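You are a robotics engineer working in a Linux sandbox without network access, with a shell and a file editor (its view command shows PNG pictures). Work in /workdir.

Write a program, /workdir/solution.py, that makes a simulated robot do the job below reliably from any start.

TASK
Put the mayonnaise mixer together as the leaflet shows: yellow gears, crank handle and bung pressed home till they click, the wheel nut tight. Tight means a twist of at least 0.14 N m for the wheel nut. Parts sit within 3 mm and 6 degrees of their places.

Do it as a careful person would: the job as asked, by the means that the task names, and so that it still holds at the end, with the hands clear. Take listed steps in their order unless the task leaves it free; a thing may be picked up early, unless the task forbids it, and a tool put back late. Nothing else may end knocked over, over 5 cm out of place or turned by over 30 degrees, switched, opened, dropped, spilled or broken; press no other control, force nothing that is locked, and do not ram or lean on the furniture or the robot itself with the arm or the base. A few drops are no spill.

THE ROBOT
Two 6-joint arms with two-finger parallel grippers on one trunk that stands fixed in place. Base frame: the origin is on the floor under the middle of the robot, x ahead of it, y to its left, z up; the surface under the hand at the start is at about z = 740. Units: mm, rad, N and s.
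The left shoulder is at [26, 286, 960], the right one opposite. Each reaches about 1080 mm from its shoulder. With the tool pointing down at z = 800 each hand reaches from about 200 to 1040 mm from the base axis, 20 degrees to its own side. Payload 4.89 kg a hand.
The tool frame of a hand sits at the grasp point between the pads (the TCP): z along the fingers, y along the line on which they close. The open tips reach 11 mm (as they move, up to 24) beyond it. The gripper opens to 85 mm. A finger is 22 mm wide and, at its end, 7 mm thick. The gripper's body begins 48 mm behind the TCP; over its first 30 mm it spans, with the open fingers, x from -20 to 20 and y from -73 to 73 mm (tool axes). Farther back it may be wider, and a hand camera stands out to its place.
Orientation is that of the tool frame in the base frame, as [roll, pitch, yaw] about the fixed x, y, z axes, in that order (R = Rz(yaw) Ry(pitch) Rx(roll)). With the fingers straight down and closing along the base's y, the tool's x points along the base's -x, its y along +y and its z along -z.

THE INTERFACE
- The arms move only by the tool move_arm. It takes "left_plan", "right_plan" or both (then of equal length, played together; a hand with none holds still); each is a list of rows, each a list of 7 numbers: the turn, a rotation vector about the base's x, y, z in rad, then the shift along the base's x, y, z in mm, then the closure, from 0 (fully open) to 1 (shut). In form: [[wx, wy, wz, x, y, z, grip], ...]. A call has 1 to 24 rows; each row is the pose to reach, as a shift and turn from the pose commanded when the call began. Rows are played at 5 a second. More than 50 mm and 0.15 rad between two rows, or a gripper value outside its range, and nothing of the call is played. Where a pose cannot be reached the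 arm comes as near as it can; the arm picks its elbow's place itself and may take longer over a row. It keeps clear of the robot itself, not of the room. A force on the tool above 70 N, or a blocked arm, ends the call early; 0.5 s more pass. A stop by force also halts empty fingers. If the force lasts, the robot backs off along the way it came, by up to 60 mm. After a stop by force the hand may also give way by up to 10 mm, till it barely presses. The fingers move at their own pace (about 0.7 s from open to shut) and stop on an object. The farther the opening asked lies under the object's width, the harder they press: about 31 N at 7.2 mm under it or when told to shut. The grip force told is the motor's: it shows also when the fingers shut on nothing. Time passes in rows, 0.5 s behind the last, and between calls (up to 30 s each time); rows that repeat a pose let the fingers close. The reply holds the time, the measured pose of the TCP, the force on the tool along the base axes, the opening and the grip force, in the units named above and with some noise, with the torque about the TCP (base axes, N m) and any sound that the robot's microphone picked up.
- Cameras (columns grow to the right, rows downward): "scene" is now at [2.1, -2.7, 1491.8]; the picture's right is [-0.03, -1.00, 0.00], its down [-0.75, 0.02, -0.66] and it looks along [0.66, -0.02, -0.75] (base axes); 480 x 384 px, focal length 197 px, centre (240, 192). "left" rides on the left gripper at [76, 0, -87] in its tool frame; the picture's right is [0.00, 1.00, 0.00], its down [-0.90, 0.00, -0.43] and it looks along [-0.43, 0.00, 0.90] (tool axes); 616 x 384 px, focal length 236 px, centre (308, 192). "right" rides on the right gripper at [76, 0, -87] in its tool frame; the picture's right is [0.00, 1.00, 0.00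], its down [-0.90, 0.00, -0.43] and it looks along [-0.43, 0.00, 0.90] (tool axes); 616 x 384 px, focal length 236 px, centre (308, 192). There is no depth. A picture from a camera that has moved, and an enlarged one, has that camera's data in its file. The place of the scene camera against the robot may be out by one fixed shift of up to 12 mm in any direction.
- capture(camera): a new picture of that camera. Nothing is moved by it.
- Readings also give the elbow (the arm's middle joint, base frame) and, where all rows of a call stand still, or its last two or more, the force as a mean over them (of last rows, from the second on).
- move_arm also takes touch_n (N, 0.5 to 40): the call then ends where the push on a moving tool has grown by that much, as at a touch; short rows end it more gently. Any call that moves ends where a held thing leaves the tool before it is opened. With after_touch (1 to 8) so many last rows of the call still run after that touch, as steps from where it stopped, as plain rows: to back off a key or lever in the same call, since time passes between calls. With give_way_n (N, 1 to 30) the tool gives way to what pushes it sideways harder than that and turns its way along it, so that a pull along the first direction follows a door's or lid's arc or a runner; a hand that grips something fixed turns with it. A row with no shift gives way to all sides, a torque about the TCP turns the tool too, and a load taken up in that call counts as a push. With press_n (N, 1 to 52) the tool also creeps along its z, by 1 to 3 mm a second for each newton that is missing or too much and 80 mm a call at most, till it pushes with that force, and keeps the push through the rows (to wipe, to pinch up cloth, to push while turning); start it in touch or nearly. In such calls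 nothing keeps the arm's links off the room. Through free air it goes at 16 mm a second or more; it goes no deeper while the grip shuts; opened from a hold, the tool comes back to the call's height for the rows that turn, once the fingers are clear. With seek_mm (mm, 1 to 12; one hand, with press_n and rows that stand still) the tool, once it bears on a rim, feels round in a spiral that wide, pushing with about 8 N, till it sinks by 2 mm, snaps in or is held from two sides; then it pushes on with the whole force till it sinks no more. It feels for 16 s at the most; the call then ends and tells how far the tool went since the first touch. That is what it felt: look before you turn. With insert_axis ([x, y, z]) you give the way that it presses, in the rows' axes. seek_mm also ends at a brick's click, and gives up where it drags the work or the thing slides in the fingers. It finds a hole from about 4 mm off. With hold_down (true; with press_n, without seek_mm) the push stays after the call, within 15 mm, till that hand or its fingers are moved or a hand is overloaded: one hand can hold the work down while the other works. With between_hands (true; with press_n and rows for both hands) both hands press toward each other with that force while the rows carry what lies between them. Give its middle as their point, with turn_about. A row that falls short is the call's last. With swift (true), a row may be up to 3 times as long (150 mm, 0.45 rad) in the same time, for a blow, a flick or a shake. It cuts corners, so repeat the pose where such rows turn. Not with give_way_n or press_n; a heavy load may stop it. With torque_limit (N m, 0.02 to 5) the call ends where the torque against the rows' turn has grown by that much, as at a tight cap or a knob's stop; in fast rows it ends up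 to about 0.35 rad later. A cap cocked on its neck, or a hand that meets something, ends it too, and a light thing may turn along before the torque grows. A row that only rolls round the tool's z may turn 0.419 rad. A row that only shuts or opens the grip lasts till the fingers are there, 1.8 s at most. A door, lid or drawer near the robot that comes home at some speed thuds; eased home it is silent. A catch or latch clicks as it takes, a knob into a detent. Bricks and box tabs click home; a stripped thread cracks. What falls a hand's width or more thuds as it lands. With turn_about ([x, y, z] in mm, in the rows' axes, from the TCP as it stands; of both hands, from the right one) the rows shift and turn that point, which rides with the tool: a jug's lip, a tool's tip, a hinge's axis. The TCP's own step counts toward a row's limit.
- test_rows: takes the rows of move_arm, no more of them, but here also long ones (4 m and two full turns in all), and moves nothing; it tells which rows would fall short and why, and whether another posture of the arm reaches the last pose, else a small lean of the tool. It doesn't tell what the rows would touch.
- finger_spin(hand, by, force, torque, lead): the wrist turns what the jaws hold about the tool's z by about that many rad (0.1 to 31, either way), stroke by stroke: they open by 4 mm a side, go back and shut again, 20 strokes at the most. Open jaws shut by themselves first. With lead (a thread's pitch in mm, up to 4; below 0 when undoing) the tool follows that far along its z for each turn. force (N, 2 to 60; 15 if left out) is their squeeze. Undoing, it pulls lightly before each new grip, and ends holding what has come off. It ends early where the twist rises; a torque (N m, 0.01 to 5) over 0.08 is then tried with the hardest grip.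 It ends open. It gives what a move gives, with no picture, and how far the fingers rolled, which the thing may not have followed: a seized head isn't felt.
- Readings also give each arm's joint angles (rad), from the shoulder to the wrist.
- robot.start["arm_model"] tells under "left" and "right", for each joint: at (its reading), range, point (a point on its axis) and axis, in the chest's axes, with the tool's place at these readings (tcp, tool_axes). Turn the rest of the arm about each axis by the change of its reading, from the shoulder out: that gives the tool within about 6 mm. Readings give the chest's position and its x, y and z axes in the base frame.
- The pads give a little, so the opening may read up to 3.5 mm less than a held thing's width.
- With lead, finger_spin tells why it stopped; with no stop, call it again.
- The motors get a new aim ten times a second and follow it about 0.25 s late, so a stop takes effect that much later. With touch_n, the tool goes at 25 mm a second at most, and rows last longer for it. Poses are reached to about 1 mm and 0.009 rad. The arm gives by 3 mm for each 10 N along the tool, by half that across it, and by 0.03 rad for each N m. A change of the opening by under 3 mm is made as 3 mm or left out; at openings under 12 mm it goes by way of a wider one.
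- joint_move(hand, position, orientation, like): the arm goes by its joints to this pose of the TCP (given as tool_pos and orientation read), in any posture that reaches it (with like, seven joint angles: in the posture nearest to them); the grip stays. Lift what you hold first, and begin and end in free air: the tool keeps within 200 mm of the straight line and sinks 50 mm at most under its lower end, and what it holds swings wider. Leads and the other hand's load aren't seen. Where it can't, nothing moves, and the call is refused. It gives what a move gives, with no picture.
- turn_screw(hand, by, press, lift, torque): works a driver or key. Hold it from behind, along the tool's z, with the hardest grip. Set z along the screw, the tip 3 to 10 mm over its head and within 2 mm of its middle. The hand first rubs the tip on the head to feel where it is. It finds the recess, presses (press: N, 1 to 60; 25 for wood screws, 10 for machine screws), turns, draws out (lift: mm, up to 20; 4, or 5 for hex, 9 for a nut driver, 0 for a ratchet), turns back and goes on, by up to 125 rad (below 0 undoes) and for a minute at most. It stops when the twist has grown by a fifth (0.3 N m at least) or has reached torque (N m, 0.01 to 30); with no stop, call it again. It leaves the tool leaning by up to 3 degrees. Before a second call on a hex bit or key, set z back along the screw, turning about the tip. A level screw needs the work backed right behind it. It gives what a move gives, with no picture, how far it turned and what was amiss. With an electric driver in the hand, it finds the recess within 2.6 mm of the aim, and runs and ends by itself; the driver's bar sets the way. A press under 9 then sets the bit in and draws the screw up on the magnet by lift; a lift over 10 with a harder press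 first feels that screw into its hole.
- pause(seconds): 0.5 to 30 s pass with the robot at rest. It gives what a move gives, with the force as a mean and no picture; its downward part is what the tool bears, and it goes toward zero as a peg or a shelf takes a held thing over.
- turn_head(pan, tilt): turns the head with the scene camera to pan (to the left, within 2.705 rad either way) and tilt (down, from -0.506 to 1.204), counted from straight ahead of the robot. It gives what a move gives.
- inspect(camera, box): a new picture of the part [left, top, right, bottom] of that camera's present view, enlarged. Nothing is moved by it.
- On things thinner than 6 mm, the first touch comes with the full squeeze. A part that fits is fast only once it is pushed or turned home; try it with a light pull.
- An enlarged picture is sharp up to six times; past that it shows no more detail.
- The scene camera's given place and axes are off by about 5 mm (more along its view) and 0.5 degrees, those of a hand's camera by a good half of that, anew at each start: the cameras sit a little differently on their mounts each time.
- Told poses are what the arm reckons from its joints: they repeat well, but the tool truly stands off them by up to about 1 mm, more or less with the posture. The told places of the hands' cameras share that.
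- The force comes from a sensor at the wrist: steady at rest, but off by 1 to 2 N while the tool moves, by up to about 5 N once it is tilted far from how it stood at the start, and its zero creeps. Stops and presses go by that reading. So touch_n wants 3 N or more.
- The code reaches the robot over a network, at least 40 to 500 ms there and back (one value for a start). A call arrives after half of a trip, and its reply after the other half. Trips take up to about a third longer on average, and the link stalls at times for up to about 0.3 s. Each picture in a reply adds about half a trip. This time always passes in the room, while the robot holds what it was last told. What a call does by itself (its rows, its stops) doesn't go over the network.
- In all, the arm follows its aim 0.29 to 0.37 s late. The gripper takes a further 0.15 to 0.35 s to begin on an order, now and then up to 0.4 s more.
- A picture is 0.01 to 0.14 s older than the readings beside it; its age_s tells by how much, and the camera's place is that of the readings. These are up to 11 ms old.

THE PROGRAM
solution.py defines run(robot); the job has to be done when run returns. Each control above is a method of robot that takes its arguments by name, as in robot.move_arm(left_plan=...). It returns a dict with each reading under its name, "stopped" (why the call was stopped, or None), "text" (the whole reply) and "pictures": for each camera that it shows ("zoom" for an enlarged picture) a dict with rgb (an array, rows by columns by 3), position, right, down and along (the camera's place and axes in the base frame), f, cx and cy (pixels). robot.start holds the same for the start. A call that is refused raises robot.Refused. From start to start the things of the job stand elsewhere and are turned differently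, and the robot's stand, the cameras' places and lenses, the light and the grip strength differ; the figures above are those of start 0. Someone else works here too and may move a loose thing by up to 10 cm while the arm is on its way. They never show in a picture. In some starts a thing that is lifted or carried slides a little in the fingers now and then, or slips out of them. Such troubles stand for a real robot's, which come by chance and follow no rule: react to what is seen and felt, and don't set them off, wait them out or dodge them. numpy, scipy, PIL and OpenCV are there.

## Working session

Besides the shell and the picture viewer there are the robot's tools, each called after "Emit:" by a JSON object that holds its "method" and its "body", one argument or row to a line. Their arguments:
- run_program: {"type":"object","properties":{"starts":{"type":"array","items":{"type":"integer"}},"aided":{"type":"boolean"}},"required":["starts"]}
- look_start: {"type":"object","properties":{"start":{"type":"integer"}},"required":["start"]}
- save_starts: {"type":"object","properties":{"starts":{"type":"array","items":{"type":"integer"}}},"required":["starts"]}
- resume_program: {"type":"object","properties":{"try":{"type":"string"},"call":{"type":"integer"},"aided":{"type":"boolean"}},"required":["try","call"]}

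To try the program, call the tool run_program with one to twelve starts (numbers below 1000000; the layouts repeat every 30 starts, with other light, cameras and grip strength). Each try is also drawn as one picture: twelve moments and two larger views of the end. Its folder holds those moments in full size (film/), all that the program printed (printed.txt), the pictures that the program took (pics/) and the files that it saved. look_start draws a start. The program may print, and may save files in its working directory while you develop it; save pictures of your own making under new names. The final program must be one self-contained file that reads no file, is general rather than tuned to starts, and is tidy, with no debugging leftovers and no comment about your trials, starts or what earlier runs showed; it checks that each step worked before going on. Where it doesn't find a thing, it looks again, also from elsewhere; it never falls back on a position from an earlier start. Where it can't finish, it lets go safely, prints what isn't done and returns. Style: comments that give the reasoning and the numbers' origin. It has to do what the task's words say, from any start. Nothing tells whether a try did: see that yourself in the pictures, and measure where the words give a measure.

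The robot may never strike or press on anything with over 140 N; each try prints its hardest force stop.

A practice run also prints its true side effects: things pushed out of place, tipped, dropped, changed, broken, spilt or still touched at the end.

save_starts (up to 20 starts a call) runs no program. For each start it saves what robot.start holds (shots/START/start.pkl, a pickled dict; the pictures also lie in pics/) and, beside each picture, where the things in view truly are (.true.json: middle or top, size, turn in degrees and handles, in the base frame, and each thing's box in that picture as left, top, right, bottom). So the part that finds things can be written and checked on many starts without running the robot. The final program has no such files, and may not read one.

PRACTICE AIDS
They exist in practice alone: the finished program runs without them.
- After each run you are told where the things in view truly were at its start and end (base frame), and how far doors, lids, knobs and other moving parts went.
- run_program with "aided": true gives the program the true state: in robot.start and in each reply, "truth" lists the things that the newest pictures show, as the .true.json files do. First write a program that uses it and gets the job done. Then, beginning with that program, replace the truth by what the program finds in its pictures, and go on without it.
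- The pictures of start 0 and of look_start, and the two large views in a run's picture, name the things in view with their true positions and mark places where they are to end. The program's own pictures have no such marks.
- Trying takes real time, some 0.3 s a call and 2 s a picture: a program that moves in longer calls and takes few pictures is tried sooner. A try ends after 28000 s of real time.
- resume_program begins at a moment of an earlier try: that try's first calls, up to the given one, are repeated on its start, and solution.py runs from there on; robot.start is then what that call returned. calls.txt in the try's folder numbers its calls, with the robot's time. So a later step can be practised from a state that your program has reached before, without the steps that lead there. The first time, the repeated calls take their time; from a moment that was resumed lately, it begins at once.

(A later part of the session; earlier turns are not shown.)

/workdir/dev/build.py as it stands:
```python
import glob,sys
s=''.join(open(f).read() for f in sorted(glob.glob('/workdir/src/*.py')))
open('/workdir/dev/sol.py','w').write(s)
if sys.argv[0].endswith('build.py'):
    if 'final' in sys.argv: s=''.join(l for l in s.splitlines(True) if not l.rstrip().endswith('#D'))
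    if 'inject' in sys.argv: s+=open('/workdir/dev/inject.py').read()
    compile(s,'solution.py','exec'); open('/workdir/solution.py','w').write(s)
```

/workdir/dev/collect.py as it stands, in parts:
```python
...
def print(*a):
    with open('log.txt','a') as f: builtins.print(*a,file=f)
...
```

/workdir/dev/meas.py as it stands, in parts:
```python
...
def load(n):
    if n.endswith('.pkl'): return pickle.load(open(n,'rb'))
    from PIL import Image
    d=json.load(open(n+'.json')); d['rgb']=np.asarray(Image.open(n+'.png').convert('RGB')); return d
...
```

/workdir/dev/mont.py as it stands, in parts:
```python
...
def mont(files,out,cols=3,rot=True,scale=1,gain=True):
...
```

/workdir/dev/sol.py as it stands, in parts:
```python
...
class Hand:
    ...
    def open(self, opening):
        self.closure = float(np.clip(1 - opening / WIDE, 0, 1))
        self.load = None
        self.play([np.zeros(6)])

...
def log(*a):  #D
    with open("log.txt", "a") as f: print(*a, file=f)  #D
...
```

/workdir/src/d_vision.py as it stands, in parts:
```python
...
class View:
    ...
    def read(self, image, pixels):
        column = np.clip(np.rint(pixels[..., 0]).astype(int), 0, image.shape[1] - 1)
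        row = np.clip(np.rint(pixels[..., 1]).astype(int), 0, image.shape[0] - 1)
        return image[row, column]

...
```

Emit:
{"method": "run_program", "body": {
  "starts": [15,16,17,18,19,20,21,22,23,24,25,26]
}}

```text
start 15: the program ran to its end; ended at 498 s after 283 calls; force stops 0; side effects: none; picture: runs/029_start15/film.png
truly, at the start (base frame, mm): mixer jar middle [704.0, 3.0, 786.0], turned -27.0 degrees; mixer beater middle [607.0, 484.0, 795.0], turned -100.0 degrees; mixer beater middle [589.0, 386.0, 795.0], turned -100.0 degrees; mixer lid middle [754.0, 397.0, 768.0], turned -100.0 degrees; crank wheel middle [707.0, -176.0, 755.0], turned -87.0 degrees; oil dripper middle [816.0, -161.0, 775.0], turned -87.0 degrees; dripper needle middle [820.0, -231.0, 784.0], turned -87.0 degrees; small gear middle [602.0, -181.0, 755.0], turned -87.0 degrees; small gear middle [607.0, -280.0, 755.0], turned -87.0 degrees; wheel nut middle [711.0, -256.0, 751.0], turned -87.0 degrees; crank handle middle [713.0, -316.0, 760.0], turned -87.0 degrees; lid bung middle [823.0, -301.0, 758.0], turned -87.0 degrees; whisk tray middle [695.0, 407.0, 751.0], turned -100.0 degrees; gear tray middle [715.0, -235.0, 753.0], turned -87.0 degrees; mixer leaflet middle [987.0, 53.0, 873.0], turned -90.0 degrees
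truly, at the end (base frame, mm): mixer jar middle [704.0, 3.0, 786.0], turned -27.0 degrees; mixer beater middle [711.0, -1.0, 807.0], turned -118.0 degrees; mixer beater middle [674.0, 19.0, 807.0], turned -118.0 degrees; mixer lid middle [705.0, 3.0, 850.0], turned -27.0 degrees; crank wheel middle [772.0, -207.0, 755.0], turned -89.0 degrees; oil dripper middle [817.0, -160.0, 775.0], turned -86.0 degrees; dripper needle middle [820.0, -231.0, 784.0], turned -88.0 degrees; small gear middle [711.0, -1.0, 854.0], turned -117.0 degrees; small gear middle [674.0, 19.0, 854.0], turned -78.0 degrees; wheel nut middle [711.0, -256.0, 751.0], turned -87.0 degrees; crank handle middle [713.0, -316.0, 760.0], turned -87.0 degrees; lid bung middle [823.0, -301.0, 758.0], turned -87.0 degrees; whisk tray middle [695.0, 407.0, 751.0], turned -100.0 degrees
Stopped: the crank wheel could not be gripped. Not done: crank wheel, wheel nut, crank handle, bung, dripper, needle.

start 16: the program ran to its end; ended at 859 s after 392 calls; force stops 0; side effects: none; picture: runs/029_start16/film.png
truly, at the start (base frame, mm): mixer jar middle [616.0, -54.0, 786.0], turned -87.0 degrees; mixer beater middle [502.0, 336.0, 795.0], turned -95.0 degrees; mixer beater middle [493.0, 237.0, 795.0], turned -95.0 degrees; mixer lid middle [656.0, 261.0, 768.0], turned -95.0 degrees; crank wheel middle [601.0, -294.0, 755.0], turned -86.0 degrees; oil dripper middle [710.0, -277.0, 775.0], turned -86.0 degrees; dripper needle middle [715.0, -347.0, 784.0], turned -86.0 degrees; small gear middle [496.0, -301.0, 755.0], turned -86.0 degrees; small gear middle [503.0, -401.0, 755.0], turned -86.0 degrees; wheel nut middle [606.0, -374.0, 751.0], turned -86.0 degrees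; crank handle middle [610.0, -434.0, 760.0], turned -86.0 degrees; lid bung middle [719.0, -417.0, 758.0], turned -86.0 degrees; gear tray middle [610.0, -354.0, 753.0], turned -86.0 degrees; whisk tray middle [596.0, 267.0, 751.0], turned -95.0 degrees
truly, at the end (base frame, mm): mixer jar middle [616.0, -54.0, 786.0], turned -87.0 degrees; mixer beater middle [614.0, -20.0, 807.0], turned -88.0 degrees; mixer beater middle [616.0, -62.0, 807.0], turned -179.0 degrees; mixer lid middle [615.0, -54.0, 850.0], turned -87.0 degrees; crank wheel middle [619.0, -113.0, 853.0], turned -85.0 degrees; oil dripper middle [639.0, 3.0, 859.0], turned -63.0 degrees; dripper needle middle [639.0, 3.0, 874.0], turned -88.0 degrees; small gear middle [614.0, -20.0, 854.0], turned -86.0 degrees; small gear middle [616.0, -62.0, 854.0], turned -175.0 degrees; wheel nut middle [619.0, -113.0, 871.0], turned -87.0 degrees; crank handle middle [621.0, -136.0, 870.0], turned -126.0 degrees; lid bung middle [584.0, -1.0, 844.0], turned -92.0 degrees; gear tray middle [610.0, -354.0, 753.0], turned -86.0 degrees; whisk tray middle [596.0, 267.0, 751.0], turned -95.0 degrees

start 17: the program ran to its end; ended at 862 s after 377 calls; force stops 0; side effects: none; picture: runs/029_start17/film.png
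truly, at the start (base frame, mm): mixer jar middle [636.0, -61.0, 786.0], turned -151.0 degrees; mixer beater middle [511.0, 395.0, 795.0], turned -97.0 degrees; mixer beater middle [500.0, 296.0, 795.0], turned -97.0 degrees; mixer lid middle [663.0, 317.0, 768.0], turned -97.0 degrees; crank wheel middle [589.0, -256.0, 755.0], turned -85.0 degrees; oil dripper middle [698.0, -236.0, 775.0], turned -85.0 degrees; dripper needle middle [704.0, -306.0, 784.0], turned -85.0 degrees; small gear middle [485.0, -265.0, 755.0], turned -85.0 degrees; small gear middle [493.0, -364.0, 755.0], turned -85.0 degrees; wheel nut middle [596.0, -335.0, 751.0], turned -85.0 degrees; crank handle middle [601.0, -395.0, 760.0], turned -85.0 degrees; lid bung middle [710.0, -376.0, 758.0], turned -85.0 degrees; gear tray middle [599.0, -315.0, 753.0], turned -85.0 degrees; whisk tray middle [604.0, 324.0, 751.0], turned -97.0 degrees; mixer leaflet middle [890.0, 14.0, 873.0], turned -90.0 degrees
truly, at the end (base frame, mm): mixer jar middle [636.0, -61.0, 786.0], turned -151.0 degrees; mixer beater middle [666.0, -45.0, 807.0], turned -61.0 degrees; mixer beater middle [629.0, -65.0, 807.0], turned -60.0 degrees; mixer lid middle [637.0, -61.0, 850.0], turned -151.0 degrees; crank wheel middle [585.0, -89.0, 853.0], turned -151.0 degrees; oil dripper middle [698.0, -59.0, 859.0], turned -66.0 degrees; dripper needle middle [698.0, -59.0, 874.0], turned -86.0 degrees; small gear middle [666.0, -45.0, 854.0], turned -73.0 degrees; small gear middle [629.0, -65.0, 854.0], turned -61.0 degrees; wheel nut middle [585.0, -89.0, 871.0], turned -86.0 degrees; crank handle middle [565.0, -100.0, 870.0], turned -16.0 degrees; lid bung middle [671.0, -10.0, 844.0], turned -153.0 degrees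; whisk tray middle [604.0, 324.0, 751.0], turned -97.0 degrees; gear tray middle [599.0, -315.0, 753.0], turned -85.0 degrees

start 18: the program ran to its end; ended at 838 s after 398 calls; force stops 0; side effects: none; picture: runs/029_start18/film.png
truly, at the start (base frame, mm): mixer jar middle [593.0, 91.0, 786.0], turned 109.0 degrees; mixer beater middle [508.0, 461.0, 795.0], turned -102.0 degrees; mixer beater middle [487.0, 363.0, 795.0], turned -102.0 degrees; mixer lid middle [652.0, 369.0, 768.0], turned -102.0 degrees; crank wheel middle [598.0, -183.0, 755.0], turned -93.0 degrees; oil dripper middle [708.0, -179.0, 775.0], turned -93.0 degrees; dripper needle middle [705.0, -249.0, 784.0], turned -93.0 degrees; small gear middle [493.0, -178.0, 755.0], turned -93.0 degrees; small gear middle [488.0, -278.0, 755.0], turned -93.0 degrees; wheel nut middle [594.0, -263.0, 751.0], turned -93.0 degrees; crank handle middle [591.0, -323.0, 760.0], turned -93.0 degrees; lid bung middle [701.0, -319.0, 758.0], turned -93.0 degrees; gear tray middle [600.0, -243.0, 753.0], turned -93.0 degrees; whisk tray middle [593.0, 382.0, 751.0], turned -102.0 degrees; mixer leaflet middle [894.0, 94.0, 873.0], turned -90.0 degrees
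truly, at the end (base frame, mm): mixer jar middle [593.0, 91.0, 786.0], turned 109.0 degrees; mixer beater middle [591.0, 99.0, 807.0], turned -160.0 degrees; mixer beater middle [604.0, 59.0, 807.0], turned -71.0 degrees; mixer lid middle [593.0, 91.0, 850.0], turned 109.0 degrees; crank wheel middle [574.0, 147.0, 853.0], turned 111.0 degrees; oil dripper middle [585.0, 29.0, 859.0], turned -113.0 degrees; dripper needle middle [585.0, 29.0, 874.0], turned -94.0 degrees; small gear middle [591.0, 99.0, 854.0], turned -162.0 degrees; small gear middle [604.0, 59.0, 854.0], turned -97.0 degrees; wheel nut middle [574.0, 147.0, 871.0], turned -86.0 degrees; crank handle middle [566.0, 168.0, 870.0], turned -172.0 degrees; lid bung middle [638.0, 48.0, 844.0], turned -138.0 degrees; whisk tray middle [593.0, 382.0, 751.0], turned -102.0 degrees; gear tray middle [600.0, -243.0, 753.0], turned -93.0 degrees

start 19: the program ran to its end; ended at 994 s after 426 calls; force stops 0; side effects: none; picture: runs/029_start19/film.png
truly, at the start (base frame, mm): mixer jar middle [740.0, 2.0, 786.0], turned 104.0 degrees; mixer beater middle [550.0, 374.0, 795.0], turned -86.0 degrees; mixer beater middle [556.0, 275.0, 795.0], turned -86.0 degrees; mixer lid middle [714.0, 325.0, 768.0], turned -86.0 degrees; crank wheel middle [648.0, -199.0, 755.0], turned -91.0 degrees; oil dripper middle [758.0, -191.0, 775.0], turned -91.0 degrees; dripper needle middle [757.0, -261.0, 784.0], turned -91.0 degrees; small gear middle [543.0, -198.0, 755.0], turned -91.0 degrees; small gear middle [541.0, -297.0, 755.0], turned -91.0 degrees; wheel nut middle [647.0, -279.0, 751.0], turned -91.0 degrees; crank handle middle [646.0, -339.0, 760.0], turned -91.0 degrees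; lid bung middle [756.0, -331.0, 758.0], turned -91.0 degrees; gear tray middle [652.0, -259.0, 753.0], turned -91.0 degrees; whisk tray middle [654.0, 321.0, 751.0], turned -86.0 degrees; mixer leaflet middle [937.0, 53.0, 873.0], turned -90.0 degrees
truly, at the end (base frame, mm): mixer jar middle [741.0, 1.0, 786.0], turned 104.0 degrees; mixer beater middle [749.0, -32.0, 807.0], turned -77.0 degrees; mixer beater middle [739.0, 9.0, 807.0], turned -76.0 degrees; mixer lid middle [741.0, 1.0, 850.0], turned 104.0 degrees; crank wheel middle [727.0, 58.0, 853.0], turned 103.0 degrees; oil dripper middle [727.0, -59.0, 859.0], turned -116.0 degrees; dripper needle middle [727.0, -60.0, 874.0], turned -92.0 degrees; small gear middle [739.0, 9.0, 854.0], turned -167.0 degrees; small gear middle [749.0, -32.0, 854.0], turned -102.0 degrees; wheel nut middle [727.0, 59.0, 871.0], turned -97.0 degrees; crank handle middle [721.0, 81.0, 870.0], turned 159.0 degrees; lid bung middle [782.0, -45.0, 844.0], turned -81.0 degrees; whisk tray middle [654.0, 321.0, 751.0], turned -86.0 degrees; gear tray middle [652.0, -259.0, 753.0], turned -91.0 degrees

start 20: the program ran to its end; ended at 775 s after 368 calls; force stops 0; side effects: none; picture: runs/029_start20/film.png
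truly, at the start (base frame, mm): mixer jar middle [728.0, 29.0, 786.0], turned -32.0 degrees; mixer beater middle [616.0, 432.0, 795.0], turned -103.0 degrees; mixer beater middle [594.0, 335.0, 795.0], turned -103.0 degrees; mixer lid middle [759.0, 338.0, 768.0], turned -103.0 degrees; crank wheel middle [701.0, -171.0, 755.0], turned -93.0 degrees; oil dripper middle [811.0, -166.0, 775.0], turned -93.0 degrees; dripper needle middle [808.0, -236.0, 784.0], turned -93.0 degrees; small gear middle [596.0, -166.0, 755.0], turned -93.0 degrees; small gear middle [591.0, -266.0, 755.0], turned -93.0 degrees; wheel nut middle [697.0, -251.0, 751.0], turned -93.0 degrees; crank handle middle [694.0, -311.0, 760.0], turned -93.0 degrees; lid bung middle [805.0, -306.0, 758.0], turned -93.0 degrees; gear tray middle [703.0, -231.0, 753.0], turned -93.0 degrees; whisk tray middle [700.0, 352.0, 751.0], turned -103.0 degrees
truly, at the end (base frame, mm): mixer jar middle [729.0, 28.0, 786.0], turned -32.0 degrees; mixer beater middle [700.0, 46.0, 807.0], turned -122.0 degrees; mixer beater middle [736.0, 24.0, 807.0], turned -122.0 degrees; mixer lid middle [729.0, 29.0, 850.0], turned -32.0 degrees; crank wheel middle [779.0, -2.0, 853.0], turned -31.0 degrees; oil dripper middle [697.0, 82.0, 859.0], turned -120.0 degrees; dripper needle middle [697.0, 82.0, 874.0], turned -90.0 degrees; small gear middle [736.0, 24.0, 854.0], turned -122.0 degrees; small gear middle [700.0, 46.0, 854.0], turned -83.0 degrees; wheel nut middle [779.0, -3.0, 871.0], turned -86.0 degrees; crank handle middle [799.0, -14.0, 870.0], turned -158.0 degrees; lid bung middle [668.0, 34.0, 844.0], turned -95.0 degrees; whisk tray middle [700.0, 352.0, 751.0], turned -103.0 degrees

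start 21: the program ran to its end; ended at 827 s after 363 calls; force stops 0; side effects: none; picture: runs/029_start21/film.png
truly, at the start (base frame, mm): mixer jar middle [698.0, -47.0, 786.0], turned -91.0 degrees; mixer beater middle [562.0, 415.0, 795.0], turned -78.0 degrees; mixer beater middle [583.0, 318.0, 795.0], turned -78.0 degrees; mixer lid middle [731.0, 389.0, 768.0], turned -78.0 degrees; crank wheel middle [594.0, -267.0, 755.0], turned -88.0 degrees; oil dripper middle [703.0, -254.0, 775.0], turned -88.0 degrees; dripper needle middle [705.0, -324.0, 784.0], turned -88.0 degrees; small gear middle [489.0, -270.0, 755.0], turned -88.0 degrees; small gear middle [491.0, -370.0, 755.0], turned -88.0 degrees; wheel nut middle [596.0, -347.0, 751.0], turned -88.0 degrees; crank handle middle [597.0, -407.0, 760.0], turned -88.0 degrees; lid bung middle [707.0, -394.0, 758.0], turned -88.0 degrees; gear tray middle [600.0, -327.0, 753.0], turned -88.0 degrees; whisk tray middle [673.0, 377.0, 751.0], turned -78.0 degrees; mixer leaflet middle [900.0, -11.0, 873.0], turned -91.0 degrees
truly, at the end (base frame, mm): mixer jar middle [699.0, -47.0, 786.0], turned -91.0 degrees; mixer beater middle [699.0, -14.0, 807.0], turned -89.0 degrees; mixer beater middle [699.0, -55.0, 807.0], turned -89.0 degrees; mixer lid middle [698.0, -47.0, 850.0], turned -91.0 degrees; crank wheel middle [697.0, -106.0, 853.0], turned -92.0 degrees; oil dripper middle [727.0, 8.0, 859.0], turned -64.0 degrees; dripper needle middle [727.0, 8.0, 874.0], turned -89.0 degrees; small gear middle [699.0, -13.0, 854.0], turned -90.0 degrees; small gear middle [699.0, -55.0, 854.0], turned -1.0 degrees; wheel nut middle [697.0, -106.0, 871.0], turned -81.0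 degrees; crank handle middle [696.0, -129.0, 870.0], turned 52.0 degrees; lid bung middle [671.0, 8.0, 844.0], turned -94.0 degrees; gear tray middle [600.0, -327.0, 753.0], turned -88.0 degrees; whisk tray middle [673.0, 377.0, 751.0], turned -78.0 degrees

start 22: the program ran to its end; ended at 883 s after 408 calls; force stops 0; side effects: none; picture: runs/029_start22/film.png
truly, at the start (base frame, mm): mixer jar middle [641.0, 51.0, 786.0], turned 90.0 degrees; mixer beater middle [564.0, 447.0, 795.0], turned -92.0 degrees; mixer beater middle [561.0, 347.0, 795.0], turned -92.0 degrees; mixer lid middle [722.0, 382.0, 768.0], turned -92.0 degrees; crank wheel middle [587.0, -262.0, 755.0], turned -82.0 degrees; oil dripper middle [694.0, -236.0, 775.0], turned -82.0 degrees; dripper needle middle [705.0, -305.0, 784.0], turned -82.0 degrees; small gear middle [483.0, -277.0, 755.0], turned -82.0 degrees; small gear middle [498.0, -376.0, 755.0], turned -82.0 degrees; wheel nut middle [599.0, -341.0, 751.0], turned -82.0 degrees; crank handle middle [608.0, -401.0, 760.0], turned -82.0 degrees; lid bung middle [715.0, -375.0, 758.0], turned -82.0 degrees; whisk tray middle [662.0, 384.0, 751.0], turned -92.0 degrees; gear tray middle [601.0, -321.0, 753.0], turned -82.0 degrees; mixer leaflet middle [895.0, 19.0, 873.0], turned -91.0 degrees
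truly, at the end (base frame, mm): mixer jar middle [641.0, 51.0, 786.0], turned 90.0 degrees; mixer beater middle [641.0, 17.0, 807.0], turned -90.0 degrees; mixer beater middle [641.0, 59.0, 807.0], turned -89.0 degrees; mixer lid middle [642.0, 51.0, 850.0], turned 90.0 degrees; crank wheel middle [642.0, 110.0, 853.0], turned 89.0 degrees; oil dripper middle [613.0, -4.0, 859.0], turned -62.0 degrees; dripper needle middle [613.0, -4.0, 874.0], turned -82.0 degrees; small gear middle [641.0, 17.0, 854.0], turned -89.0 degrees; small gear middle [641.0, 59.0, 854.0], turned -155.0 degrees; wheel nut middle [642.0, 110.0, 871.0], turned -82.0 degrees; crank handle middle [642.0, 133.0, 870.0], turned 49.0 degrees; lid bung middle [670.0, -4.0, 844.0], turned -92.0 degrees; gear tray middle [601.0, -321.0, 753.0], turned -82.0 degrees; whisk tray middle [662.0, 384.0, 751.0], turned -92.0 degrees

start 23: the program ran to its end; ended at 858 s after 368 calls; force stops 0; side effects: none; picture: runs/029_start23/film.png
truly, at the start (base frame, mm): mixer jar middle [667.0, 176.0, 786.0], turned -46.0 degrees; mixer beater middle [541.0, 510.0, 795.0], turned -94.0 degrees; mixer beater middle [534.0, 410.0, 795.0], turned -94.0 degrees; mixer lid middle [696.0, 438.0, 768.0], turned -94.0 degrees; crank wheel middle [658.0, -136.0, 755.0], turned -89.0 degrees; oil dripper middle [768.0, -124.0, 775.0], turned -89.0 degrees; dripper needle middle [769.0, -194.0, 784.0], turned -89.0 degrees; small gear middle [553.0, -138.0, 755.0], turned -89.0 degrees; small gear middle [555.0, -238.0, 755.0], turned -89.0 degrees; wheel nut middle [660.0, -216.0, 751.0], turned -89.0 degrees; crank handle middle [661.0, -276.0, 760.0], turned -89.0 degrees; lid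 bung middle [771.0, -264.0, 758.0], turned -89.0 degrees; gear tray middle [664.0, -196.0, 753.0], turned -89.0 degrees; whisk tray middle [637.0, 443.0, 751.0], turned -94.0 degrees; mixer leaflet middle [937.0, 103.0, 873.0], turned -90.0 degrees
truly, at the end (base frame, mm): mixer jar middle [667.0, 177.0, 786.0], turned -46.0 degrees; mixer beater middle [643.0, 201.0, 807.0], turned -135.0 degrees; mixer beater middle [672.0, 171.0, 807.0], turned -136.0 degrees; mixer lid middle [667.0, 177.0, 850.0], turned -45.0 degrees; crank wheel middle [708.0, 135.0, 853.0], turned -45.0 degrees; oil dripper middle [647.0, 235.0, 859.0], turned -64.0 degrees; dripper needle middle [647.0, 235.0, 874.0], turned -89.0 degrees; small gear middle [672.0, 171.0, 854.0], turned -135.0 degrees; small gear middle [643.0, 201.0, 854.0], turned -97.0 degrees; wheel nut middle [708.0, 135.0, 871.0], turned -76.0 degrees; crank handle middle [724.0, 119.0, 870.0], turned -133.0 degrees; lid bung middle [608.0, 196.0, 844.0], turned -48.0 degrees; whisk tray middle [637.0, 443.0, 751.0], turned -94.0 degrees

start 24: the program ran to its end; ended at 801 s after 412 calls; force stops 0; side effects: none; picture: runs/029_start24/film.png
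truly, at the start (base frame, mm): mixer jar middle [557.0, 64.0, 786.0], turned 18.0 degrees; mixer beater middle [540.0, 469.0, 795.0], turned -78.0 degrees; mixer beater middle [561.0, 371.0, 795.0], turned -78.0 degrees; mixer lid middle [709.0, 443.0, 768.0], turned -78.0 degrees; crank wheel middle [589.0, -138.0, 755.0], turned -81.0 degrees; oil dripper middle [696.0, -111.0, 775.0], turned -81.0 degrees; dripper needle middle [707.0, -180.0, 784.0], turned -81.0 degrees; small gear middle [485.0, -155.0, 755.0], turned -81.0 degrees; small gear middle [501.0, -254.0, 755.0], turned -81.0 degrees; wheel nut middle [601.0, -217.0, 751.0], turned -81.0 degrees; crank handle middle [611.0, -277.0, 760.0], turned -81.0 degrees; lid bung middle [718.0, -249.0, 758.0], turned -81.0 degrees; gear tray middle [603.0, -197.0, 753.0], turned -81.0 degrees; whisk tray middle [650.0, 431.0, 751.0], turned -78.0 degrees; mixer leaflet middle [896.0, 47.0, 873.0], turned -90.0 degrees
truly, at the end (base frame, mm): mixer jar middle [557.0, 64.0, 786.0], turned 18.0 degrees; mixer beater middle [525.0, 53.0, 807.0], turned -71.0 degrees; mixer beater middle [565.0, 66.0, 807.0], turned -71.0 degrees; mixer lid middle [557.0, 63.0, 850.0], turned 18.0 degrees; crank wheel middle [612.0, 82.0, 853.0], turned 18.0 degrees; oil dripper middle [495.0, 73.0, 859.0], turned -76.0 degrees; dripper needle middle [495.0, 72.0, 874.0], turned -82.0 degrees; small gear middle [565.0, 66.0, 854.0], turned -72.0 degrees; small gear middle [525.0, 53.0, 854.0], turned -84.0 degrees; wheel nut middle [613.0, 82.0, 871.0], turned -81.0 degrees; crank handle middle [634.0, 89.0, 870.0], turned -72.0 degrees; lid bung middle [513.0, 20.0, 844.0], turned 14.0 degrees; whisk tray middle [650.0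, 431.0, 751.0], turned -78.0 degrees; gear tray middle [603.0, -197.0, 753.0], turned -81.0 degrees

start 25: the program ran to its end; ended at 810 s after 403 calls; force stops 0; side effects: none; picture: runs/029_start25/film.png
truly, at the start (base frame, mm): mixer jar middle [710.0, -45.0, 786.0], turned 123.0 degrees; mixer beater middle [574.0, 442.0, 795.0], turned -95.0 degrees; mixer beater middle [565.0, 342.0, 795.0], turned -95.0 degrees; mixer lid middle [728.0, 368.0, 768.0], turned -95.0 degrees; crank wheel middle [662.0, -256.0, 755.0], turned -90.0 degrees; oil dripper middle [772.0, -247.0, 775.0], turned -90.0 degrees; dripper needle middle [772.0, -317.0, 784.0], turned -90.0 degrees; small gear middle [557.0, -256.0, 755.0], turned -90.0 degrees; small gear middle [556.0, -356.0, 755.0], turned -90.0 degrees; wheel nut middle [661.0, -336.0, 751.0], turned -90.0 degrees; crank handle middle [661.0, -396.0, 760.0], turned -90.0 degrees; lid bung middle [771.0, -387.0, 758.0], turned -90.0 degrees; whisk tray middle [669.0, 373.0, 751.0], turned -95.0 degrees; gear tray middle [667.0, -316.0, 753.0], turned -90.0 degrees; mixer leaflet middle [937.0, 3.0, 873.0], turned -90.0 degrees
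truly, at the end (base frame, mm): mixer jar middle [711.0, -45.0, 786.0], turned 123.0 degrees; mixer beater middle [729.0, -73.0, 807.0], turned -59.0 degrees; mixer beater middle [706.0, -38.0, 807.0], turned -148.0 degrees; mixer lid middle [711.0, -44.0, 850.0], turned 123.0 degrees; crank wheel middle [679.0, 6.0, 853.0], turned 121.0 degrees; oil dripper middle [717.0, -105.0, 859.0], turned -67.0 degrees; dripper needle middle [717.0, -105.0, 874.0], turned -92.0 degrees; small gear middle [729.0, -73.0, 854.0], turned -83.0 degrees; small gear middle [706.0, -38.0, 854.0], turned -148.0 degrees; wheel nut middle [679.0, 6.0, 871.0], turned -83.0 degrees; crank handle middle [667.0, 26.0, 870.0], turned 168.0 degrees; lid bung middle [764.0, -75.0, 844.0], turned -123.0 degrees; whisk tray middle [669.0, 373.0, 751.0], turned -95.0 degrees; gear tray middle [667.0, -316.0, 753.0], turned -90.0 degrees

start 26: the program ran to its end; ended at 753 s after 392 calls; force stops 0; side effects: none; picture: runs/029_start26/film.png
truly, at the start (base frame, mm): mixer jar middle [668.0, 18.0, 786.0], turned -142.0 degrees; mixer beater middle [602.0, 362.0, 795.0], turned -82.0 degrees; mixer beater middle [615.0, 263.0, 795.0], turned -82.0 degrees; mixer lid middle [768.0, 325.0, 768.0], turned -82.0 degrees; crank wheel middle [645.0, -288.0, 755.0], turned -91.0 degrees; oil dripper middle [755.0, -280.0, 775.0], turned -91.0 degrees; dripper needle middle [753.0, -350.0, 784.0], turned -91.0 degrees; small gear middle [540.0, -285.0, 755.0], turned -91.0 degrees; small gear middle [537.0, -385.0, 755.0], turned -91.0 degrees; wheel nut middle [643.0, -368.0, 751.0], turned -91.0 degrees; crank handle middle [641.0, -428.0, 760.0], turned -91.0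 degrees; lid bung middle [751.0, -420.0, 758.0], turned -91.0 degrees; gear tray middle [648.0, -348.0, 753.0], turned -91.0 degrees; whisk tray middle [709.0, 317.0, 751.0], turned -82.0 degrees
truly, at the end (base frame, mm): mixer jar middle [668.0, 18.0, 786.0], turned -142.0 degrees; mixer beater middle [695.0, 39.0, 807.0], turned -53.0 degrees; mixer beater middle [661.0, 13.0, 807.0], turned -53.0 degrees; mixer lid middle [668.0, 19.0, 850.0], turned -142.0 degrees; crank wheel middle [622.0, -17.0, 853.0], turned -140.0 degrees; oil dripper middle [729.0, 30.0, 859.0], turned -114.0 degrees; dripper needle middle [729.0, 30.0, 874.0], turned -94.0 degrees; small gear middle [695.0, 39.0, 854.0], turned -90.0 degrees; small gear middle [661.0, 13.0, 854.0], turned -53.0 degrees; wheel nut middle [621.0, -17.0, 871.0], turned -80.0 degrees; crank handle middle [604.0, -32.0, 870.0], turned -92.0 degrees; lid bung middle [694.0, 74.0, 844.0], turned 150.0 degrees; gear tray middle [648.0, -348.0, 753.0], turned -91.0 degrees; whisk tray middle [709.0, 317.0, 751.0], turned -82.0 degrees
```

View /workdir/runs/029_start15/film.png

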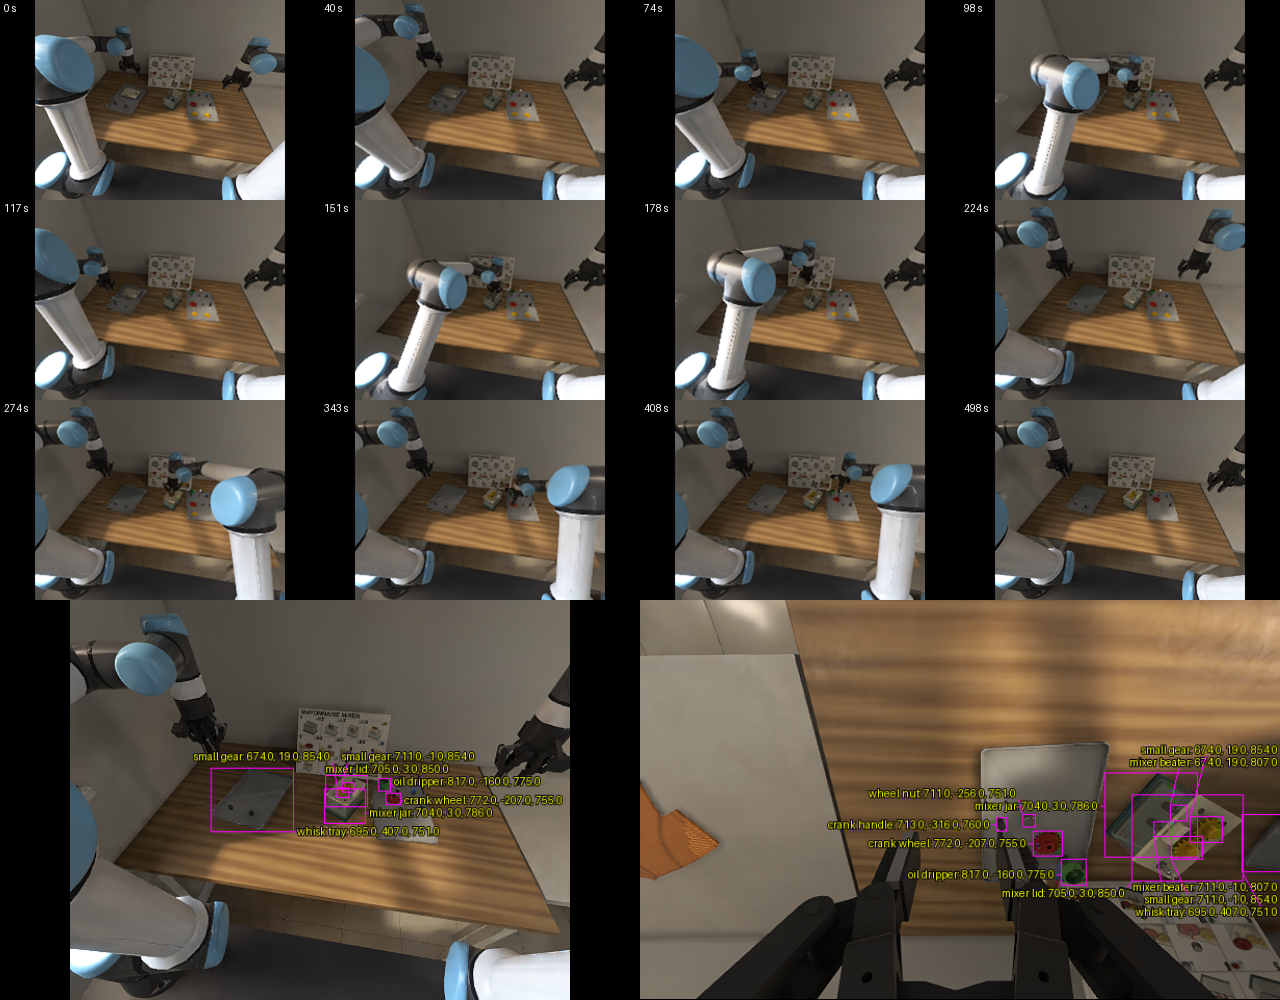

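```bash
cd /workdir; tail -n 110 runs/029_start15/calls.txt | cut -c1-170; ls runs/029_start15/pics | tail -50 | tr '\n' ' '
```

```text
174 305.4 s move_arm
175 307.6 s move_arm
176 307.6 s inspect
177 309.2 s move_arm
178 312.0 s move_arm
179 312.0 s inspect
180 313.8 s move_arm
181 314.9 s move_arm
182 316.1 s move_arm
183 317.8 s move_arm
184 319.9 s move_arm
185 323.0 s move_arm
186 325.4 s move_arm
187 327.2 s move_arm
188 328.5 s move_arm
189 328.6 s inspect
190 330.9 s move_arm
191 334.1 s move_arm
192 335.4 s move_arm
193 335.5 s inspect
194 338.4 s move_arm
195 342.6 s move_arm
196 344.1 s move_arm
197 344.2 s inspect
198 347.3 s move_arm
199 349.1 s move_arm
200 350.0 s move_arm
201 351.2 s move_arm
202 352.6 s move_arm
203 352.6 s inspect
204 355.4 s move_arm
205 359.6 s move_arm
206 361.1 s move_arm
207 361.2 s inspect
208 364.2 s move_arm
209 366.0 s move_arm
210 367.0 s move_arm
211 369.2 s move_arm
212 370.5 s move_arm
213 370.6 s inspect
214 373.6 s move_arm
215 376.4 s move_arm
216 377.9 s move_arm
217 378.0 s capture
218 378.1 s inspect
219 378.2 s inspect
220 378.3 s inspect
221 378.4 s inspect
222 378.6 s inspect
223 378.7 s inspect
224 387.1 s move_arm
225 390.1 s move_arm
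226 391.4 s move_arm
227 391.5 s inspect
228 394.2 s move_arm
229 398.4 s move_arm
230 399.9 s move_arm
231 401.7 s move_arm
232 403.4 s move_arm
233 404.4 s move_arm
234 406.6 s move_arm
235 407.9 s move_arm
236 408.0 s inspect
237 410.9 s move_arm
238 414.8 s move_arm
239 416.6 s move_arm
240 418.1 s move_arm
241 419.1 s move_arm
242 421.3 s move_arm
243 422.7 s move_arm
244 422.7 s inspect
245 425.5 s move_arm
246 429.6 s move_arm
247 431.1 s move_arm
248 432.8 s move_arm
249 434.6 s move_arm
250 435.6 s move_arm
251 437.8 s move_arm
252 439.1 s move_arm
253 439.2 s inspect
254 442.1 s move_arm
255 446.0 s move_arm
256 447.8 s move_arm
257 449.3 s move_arm
258 450.3 s move_arm
259 452.5 s move_arm
260 453.9 s move_arm
261 453.9 s inspect
262 456.8 s move_arm
263 460.9 s move_arm
264 462.4 s move_arm
265 464.1 s move_arm
266 465.9 s move_arm
267 466.8 s move_arm
268 469.0 s move_arm
269 470.4 s move_arm
270 470.4 s inspect
271 473.2 s move_arm
272 477.1 s move_arm
273 478.8 s move_arm
274 480.4 s move_arm
275 481.4 s move_arm
276 483.6 s move_arm
277 484.9 s move_arm
278 485.0 s inspect
279 487.9 s move_arm
280 492.0 s move_arm
281 493.4 s move_arm
282 495.2 s move_arm
283 498.2 s move_arm
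194_zoom.json 194_zoom.png 198_zoom.json 198_zoom.png 200_zoom.json 200_zoom.png 206_zoom.json 206_zoom.png 209_zoom.json 209_zoom.png 220_zoom.json 220_zoom.png 224_zoom.json 224_zoom.png 229_zoom.json 229_zoom.png 235_zoom.json 235_zoom.png 240_zoom.json 240_zoom.png 246_zoom.json 246_zoom.png 250_right.json 250_right.png 251_zoom.json 251_zoom.png 252_zoom.json 252_zoom.png 253_zoom.json 253_zoom.png 254_zoom.json 254_zoom.png 255_zoom.json 255_zoom.png 256_zoom.json 256_zoom.png 261_zoom.json 261_zoom.png 271_zoom.json 271_zoom.png 279_zoom.json 279_zoom.png 289_zoom.json 289_zoom.png 298_zoom.json 298_zoom.png 307_zoom.json 307_zoom.png 316_zoom.json 316_zoom.png 
```

```bash
cd /workdir && python dev/build.py && cat dev/ev.sh; cat > dev/moves.py <<'E'
import glob,re,pickle,os,numpy as np
# from the dev logs: parts whose known pose jumped while standing
seen={}
for d in sorted(glob.glob('/workdir/runs/0[12]*')):
    n=int(os.path.basename(d)[:3])
    if not os.path.exists(d+'/views.pkl') or n in (15,) or 18<=n<=27: continue
    try: meta=pickle.load(open(d+'/views.pkl','rb'))
    except Exception as e: continue
    if not meta or 'things' not in meta[0]: continue
    st=int(d.split('start')[1]); prev=None
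    slipped='SLIPPED' in open(d+'/log.txt').read()
    for m in meta:
        th=m['things']
        if prev:
            for a,b in zip(prev,th):
                if a[0]==b[0] and a[1][2,3]<750 and b[1][2,3]<750 and np.linalg.norm((a[1]-b[1])[:2,3])>20:
                    near=sorted((round(float(np.linalg.norm((o[1]-b[1])[:2,3]))),o[0]) for o in th if o is not b and o[1][2,3]<750 and o[0]!='tray')[:2]
                    dy=np.degrees(np.arctan2(b[1][1,0],b[1][0,0])-np.arctan2(a[1][1,0],a[1][0,0]))
                    print(n,st,a[0],(b[1]-a[1])[:2,3].round(),round(float(np.linalg.norm((a[1]-b[1])[:2,3]))),'yaw',round((dy+180)%360-180),near,'slip' if slipped else '')
        prev=th
E
python dev/moves.py
```

```text
#!/bin/bash
for d in /workdir/runs/$1_start*; do grep -v '^    #' $d/log.txt | awk -v d=${d##*start} '/^[A-Z]/{step=$0} /MISS|SLID|NOCLICK|NOTINPLACE|NOTTIGHT|SLIPPED|BUMPED|WIDTH|    ! /{ if ($0 !~ /heard: snap|twist at the wrist/) print d, step ":" $0} /^  (pre|confirm) /{ for(i=2;i<=NF;i++) if ($i ~ /^-?[0-9]/) {if ($i<0.33) print d, step ":" $0; break} }' | cut -c1-190; done
14 37 wheel nut [-130.  -14.] 131 yaw 0 [(59, 'crank handle'), (110, 'needle')] 
14 39 yellow gear [ 57. -20.] 61 yaw -20 [(53, 'crank handle'), (60, 'wheel nut')] 
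16 67 crank wheel [-57.  -5.] 58 yaw 1 [(88, 'wheel nut'), (145, 'crank handle')] 
16 90 yellow gear [33. 57.] 66 yaw 0 [(71, 'wheel nut'), (81, 'crank wheel')] 
17 100 crank wheel [47.  9.] 48 yaw 95 [(63, 'dripper'), (94, 'needle')] slip
17 98 yellow gear [ 44. -32.] 54 yaw -10 [(61, 'crank handle'), (78, 'wheel nut')] 
28 162 wheel nut [59. 25.] 64 yaw 0 [(53, 'needle'), (83, 'dripper')] 
28 180 crank handle [64. 57.] 86 yaw 0 [(51, 'needle'), (54, 'bung')] 
28 182 yellow gear [53. -8.] 54 yaw -2 [(60, 'wheel nut'), (61, 'crank handle')] slip
```

Emit:
{"method": "run_program", "body": {
  "starts": [15],
  "aided": true
}}

```text
start 15: the program ran to its end; ended at 876 s after 425 calls; force stops 0; side effects: none; picture: runs/030_start15/film.png
truly, at the start (base frame, mm): mixer jar middle [704.0, 3.0, 786.0], turned -27.0 degrees; mixer beater middle [607.0, 484.0, 795.0], turned -100.0 degrees; mixer beater middle [589.0, 386.0, 795.0], turned -100.0 degrees; mixer lid middle [754.0, 397.0, 768.0], turned -100.0 degrees; crank wheel middle [707.0, -176.0, 755.0], turned -87.0 degrees; oil dripper middle [816.0, -161.0, 775.0], turned -87.0 degrees; dripper needle middle [820.0, -231.0, 784.0], turned -87.0 degrees; small gear middle [602.0, -181.0, 755.0], turned -87.0 degrees; small gear middle [607.0, -280.0, 755.0], turned -87.0 degrees; wheel nut middle [711.0, -256.0, 751.0], turned -87.0 degrees; crank handle middle [713.0, -316.0, 760.0], turned -87.0 degrees; lid bung middle [823.0, -301.0, 758.0], turned -87.0 degrees; whisk tray middle [695.0, 407.0, 751.0], turned -100.0 degrees; gear tray middle [715.0, -235.0, 753.0], turned -87.0 degrees; mixer leaflet middle [987.0, 53.0, 873.0], turned -90.0 degrees
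truly, at the end (base frame, mm): mixer jar middle [704.0, 3.0, 786.0], turned -27.0 degrees; mixer beater middle [711.0, -1.0, 807.0], turned -117.0 degrees; mixer beater middle [674.0, 19.0, 807.0], turned -117.0 degrees; mixer lid middle [704.0, 3.0, 850.0], turned -27.0 degrees; crank wheel middle [756.0, -24.0, 853.0], turned -28.0 degrees; oil dripper middle [668.0, 53.0, 859.0], turned -64.0 degrees; dripper needle middle [668.0, 52.0, 874.0], turned -84.0 degrees; small gear middle [711.0, -1.0, 854.0], turned -117.0 degrees; small gear middle [674.0, 19.0, 854.0], turned -78.0 degrees; wheel nut middle [757.0, -24.0, 871.0], turned -173.0 degrees; crank handle middle [777.0, -34.0, 870.0], turned -81.0 degrees; lid bung middle [642.0, 3.0, 844.0], turned -29.0 degrees; whisk tray middle [695.0, 407.0, 751.0], turned -100.0 degrees
```

```bash
cd /workdir && cp keep/sol_028_final.py solution.py; sed -n '/^CRANK WHEEL/,/^WHEEL NUT/p' runs/030_start15/log.txt | cut -c1-190; dev/ev.sh 030
```

```text
CRANK WHEEL
    #57
  confirm crank wheel 0.71 [ 1.   -0.51  0.  ] -87.0 [0.52 0.61]
    #58
  pre 0.7 [-0.07 -0.19] -87.0 heading -1.87 off [ 0.18 -0.46 -0.3 ]
    #59
  gripped 0.67 21.6 [ 0.19  0.37 33.  ] 42.8
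    #60
  mixer 0.65 [ 0.09 -0.3 ] -0.17
  refine lid 0.57 [ 0.49 -0.15] -0.1
  refine yellow gear 0.75 [-0.05 -0.01] 0.0
    #61
  grip 0.62 0.62 [-0.16  0.41  0.   -0.08  0.05  0.08] [-0.22  0.4   0.12 -0.05  0.17  0.13] 
  mixer 0.57 [ 0.19 -0.04] 0.04
  aim [0, 0] miss [0.   0.13] tilt 0.14 heading -0.81
  touch crank wheel 0.6 [-0.1, 0.0, 1.9]
    #62
  mixer 0.71 [-0.26  0.04] -0.07
  result crank wheel 0.69 [-0.2  -0.02  0.66] tilt 0.1 yaw -0.2 t 364.5
  refine crank wheel 0.69 [-0.02 -0.22] -0.2
  wheel turn -27.0 0.600473370792423 0.47994399469634275
WHEEL NUT
15 WHEEL NUT:    ! right stopped in row 5 (right hand): the held thing left the tool; the commanded pose is now the measured one ['heard: thud'] [ 710.2 -255.3  936.8] 0.0 t 384.2
15 WHEEL NUT:  SLIPPED [ 710.83 -254.46  907.41]
15 WHEEL NUT:  confirm wheel nut 0.01 [3.49 2.26 0.  ] -0.0 
```

```bash
cd /workdir && cat dev/mont.py | head -20; python - <<'E'
import json,glob,numpy as np
for f in sorted(glob.glob('/workdir/runs/029_start15/pics/*_zoom.json'))[-20:]:
    j=json.load(open(f)); print(f.split('/')[-1], {k:(np.round(v,2).tolist() if isinstance(v,(list,float)) else v) for k,v in j.items() if k in('position','right','f')})
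E
```

```text
import sys,numpy as np
from PIL import Image,ImageDraw
def mont(files,out,cols=3,rot=True,scale=1,gain=True):
    ims=[]
    for f in files:
        im=Image.open(f).convert('RGB') if isinstance(f,str) else Image.fromarray(f)
        if rot: im=im.rotate(180)
        if gain:
            a=np.asarray(im).astype(float); a=a*min(2.5,240/max(1,np.percentile(a,99.5))); im=Image.fromarray(a.clip(0,255).astype('uint8'))
        if scale!=1: im=im.resize((int(im.width*scale),int(im.height*scale)),Image.LANCZOS)
        if isinstance(f,str): ImageDraw.Draw(im).text((2,2),f.split('/')[-1],fill=(255,0,255))
        ims.append(im)
    w=max(i.width for i in ims);h=max(i.height for i in ims)
    M=Image.new('RGB',(w*min(cols,len(ims)),h*((len(ims)+cols-1)//cols)))
    for k,i in enumerate(ims): M.paste(i,(k%cols*w,k//cols*h))
    M.save(out)
if __name__=='__main__':
    mont(sys.argv[3:],sys.argv[1],int(sys.argv[2]))
209_zoom.json {'position': [645.3, 38.2, 991.2], 'right': [0.49, 0.87, -0.0], 'f': 639.7}
220_zoom.json {'position': [645.7, 37.9, 1020.1], 'right': [0.49, 0.87, -0.0], 'f': 534.3}
224_zoom.json {'position': [728.3, -101.0, 954.0], 'right': [0.96, -0.29, 0.0], 'f': 775.1}
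229_zoom.json {'position': [729.4, -102.6, 864.0], 'right': [0.96, -0.29, -0.0], 'f': 573.7}
235_zoom.json {'position': [730.0, -101.9, 953.1], 'right': [0.96, -0.3, 0.0], 'f': 771.0}
240_zoom.json {'position': [728.9, -102.1, 863.8], 'right': [0.96, -0.29, 0.0], 'f': 573.7}
246_zoom.json {'position': [676.7, -104.7, 954.3], 'right': [0.92, 0.39, 0.0], 'f': 776.4}
251_zoom.json {'position': [563.7, -174.9, 1206.4], 'right': [0.0, 1.0, -0.0], 'f': 893.9}
252_zoom.json {'position': [563.7, -174.9, 1206.4], 'right': [0.0, 1.0, -0.0], 'f': 890.5}
253_zoom.json {'position': [563.7, -174.9, 1206.4], 'right': [0.0, 1.0, -0.0], 'f': 1020.6}
254_zoom.json {'position': [563.7, -174.9, 1206.4], 'right': [0.0, 1.0, -0.0], 'f': 1019.0}
255_zoom.json {'position': [563.7, -174.9, 1206.4], 'right': [0.0, 1.0, -0.0], 'f': 1147.3}
256_zoom.json {'position': [563.7, -174.9, 1206.4], 'right': [0.0, 1.0, -0.0], 'f': 1147.3}
261_zoom.json {'position': [742.9, -133.5, 953.3], 'right': [0.93, 0.37, 0.0], 'f': 775.1}
271_zoom.json {'position': [795.4, -133.2, 953.8], 'right': [0.95, -0.31, -0.0], 'f': 769.8}
279_zoom.json {'position': [743.1, -135.6, 954.6], 'right': [0.93, 0.38, -0.0], 'f': 769.8}
289_zoom.json {'position': [794.7, -132.3, 953.9], 'right': [0.95, -0.31, 0.0], 'f': 775.1}
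298_zoom.json {'position': [743.5, -134.4, 954.0], 'right': [0.93, 0.37, -0.0], 'f': 775.1}
307_zoom.json {'position': [796.6, -134.1, 954.0], 'right': [0.95, -0.31, -0.0], 'f': 775.1}
316_zoom.json {'position': [743.4, -135.0, 953.8], 'right': [0.93, 0.38, -0.0], 'f': 775.1}
```

```bash
cd /workdir && P=runs/029_start15/pics; python - <<'E'
import sys; sys.path.insert(0,'dev')
from mont import mont
mont([f'runs/029_start15/pics/{k}_zoom.png' for k in (224,229,235,240,246,261)],'tmp/m15.png',3,scale=0.7)
E
```

```text
(no output)
```

View /workdir/tmp/m15.png

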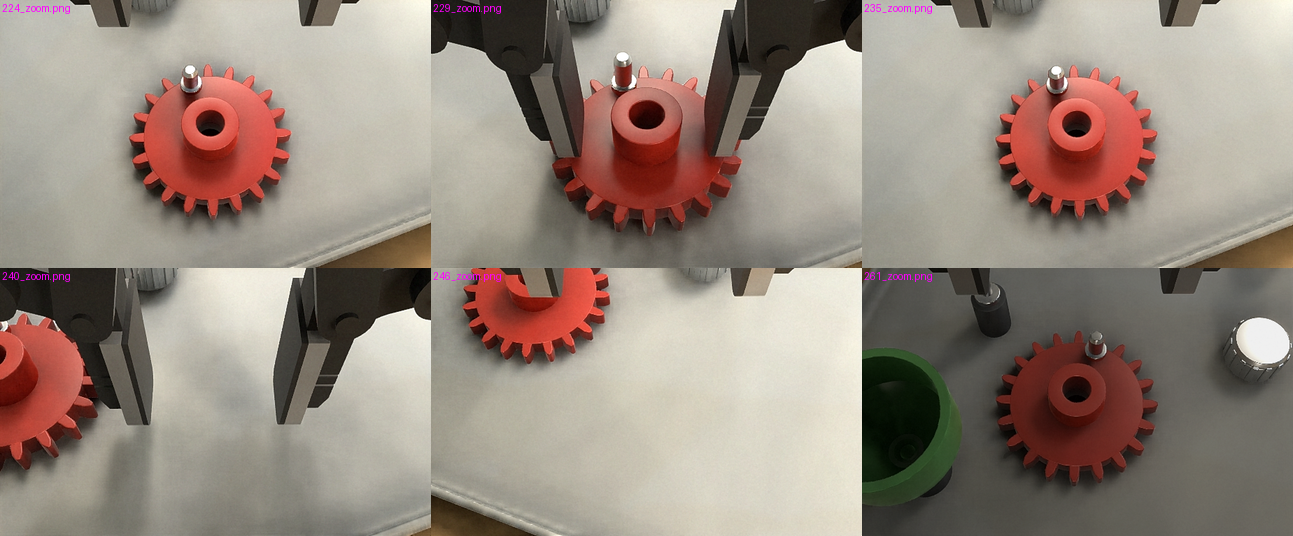

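```bash
cd /workdir && cat dev/rv.py; ls runs/029_start15/pics | sed -n '1,400p' | grep png | tr '\n' ' '; cat runs/029_start15/pics/229_zoom.json; grep calib runs/030_start15/log.txt
```

```text
"""views of a dev run"""
import pickle,glob,re,numpy as np
from PIL import Image
from vt import *
class Run:
    def __init__(s,d):
        s.d=d; s.meta=pickle.load(open(d+'/views.pkl','rb'))
        s.files=[f for f in sorted(glob.glob(d+'/pics/*.png')) if not f.split('/')[-1].startswith('000_')]
        s.lines=open(d+'/log.txt').read().split('\n')
    def view(s,i):
        m=s.meta[i]; return View(dict(m['pic'],rgb=np.array(Image.open(s.files[i]).convert('RGB'))),m['mount'],m['tool'],m['opening'],m.get('cast',(0,0)))
    def index(s):
        """(step, view index, first log line after it)"""
        out=[];step='';last=None
        for l in s.lines:
            if l.startswith('    #'): last=int(l.strip()[1:])
            elif l and l[0].isupper(): step=l
            elif l.strip() and last is not None and not l.strip().startswith('!'): out.append((step,last,l.strip())); last=None
        return out
000_left.png 000_right.png 000_scene.png 004_left.png 008_zoom.png 011_zoom.png 013_zoom.png 016_zoom.png 018_zoom.png 022_left.png 023_zoom.png 024_zoom.png 025_zoom.png 026_zoom.png 027_zoom.png 028_zoom.png 032_left.png 036_zoom.png 041_zoom.png 046_zoom.png 048_zoom.png 055_zoom.png 059_zoom.png 070_zoom.png 075_zoom.png 080_zoom.png 082_zoom.png 088_zoom.png 091_zoom.png 102_zoom.png 107_zoom.png 112_zoom.png 114_zoom.png 120_zoom.png 123_zoom.png 135_zoom.png 139_zoom.png 141_zoom.png 144_zoom.png 146_zoom.png 148_zoom.png 152_right.png 153_zoom.png 154_zoom.png 155_zoom.png 156_zoom.png 157_zoom.png 158_zoom.png 163_zoom.png 167_zoom.png 169_zoom.png 175_zoom.png 178_zoom.png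 189_zoom.png 194_zoom.png 198_zoom.png 200_zoom.png 206_zoom.png 209_zoom.png 220_zoom.png 224_zoom.png 229_zoom.png 235_zoom.png 240_zoom.png 246_zoom.png 250_right.png 251_zoom.png 252_zoom.png 253_zoom.png 254_zoom.png 255_zoom.png 256_zoom.png 261_zoom.png 271_zoom.png 279_zoom.png 289_zoom.png 298_zoom.png 307_zoom.png 316_zoom.png {"position": [729.4, -102.6, 864.0], "right": [0.9579, -0.2872, -0.002], "down": [-0.2592, -0.8671, 0.4255], "along": [-0.1239, -0.407, -0.905], "f": 573.7, "cx": 315.3, "cy": 85.3, "age_s": 0.018}calib left [ 2.   -2.85 -1.07] [-4.02  1.11  0.57] [-0.26  1.88] 0.22
calib right [ 1.48 -2.6   0.93] [-1.83 -0.99 -0.55] [-0.21  1.15] 0.18
```

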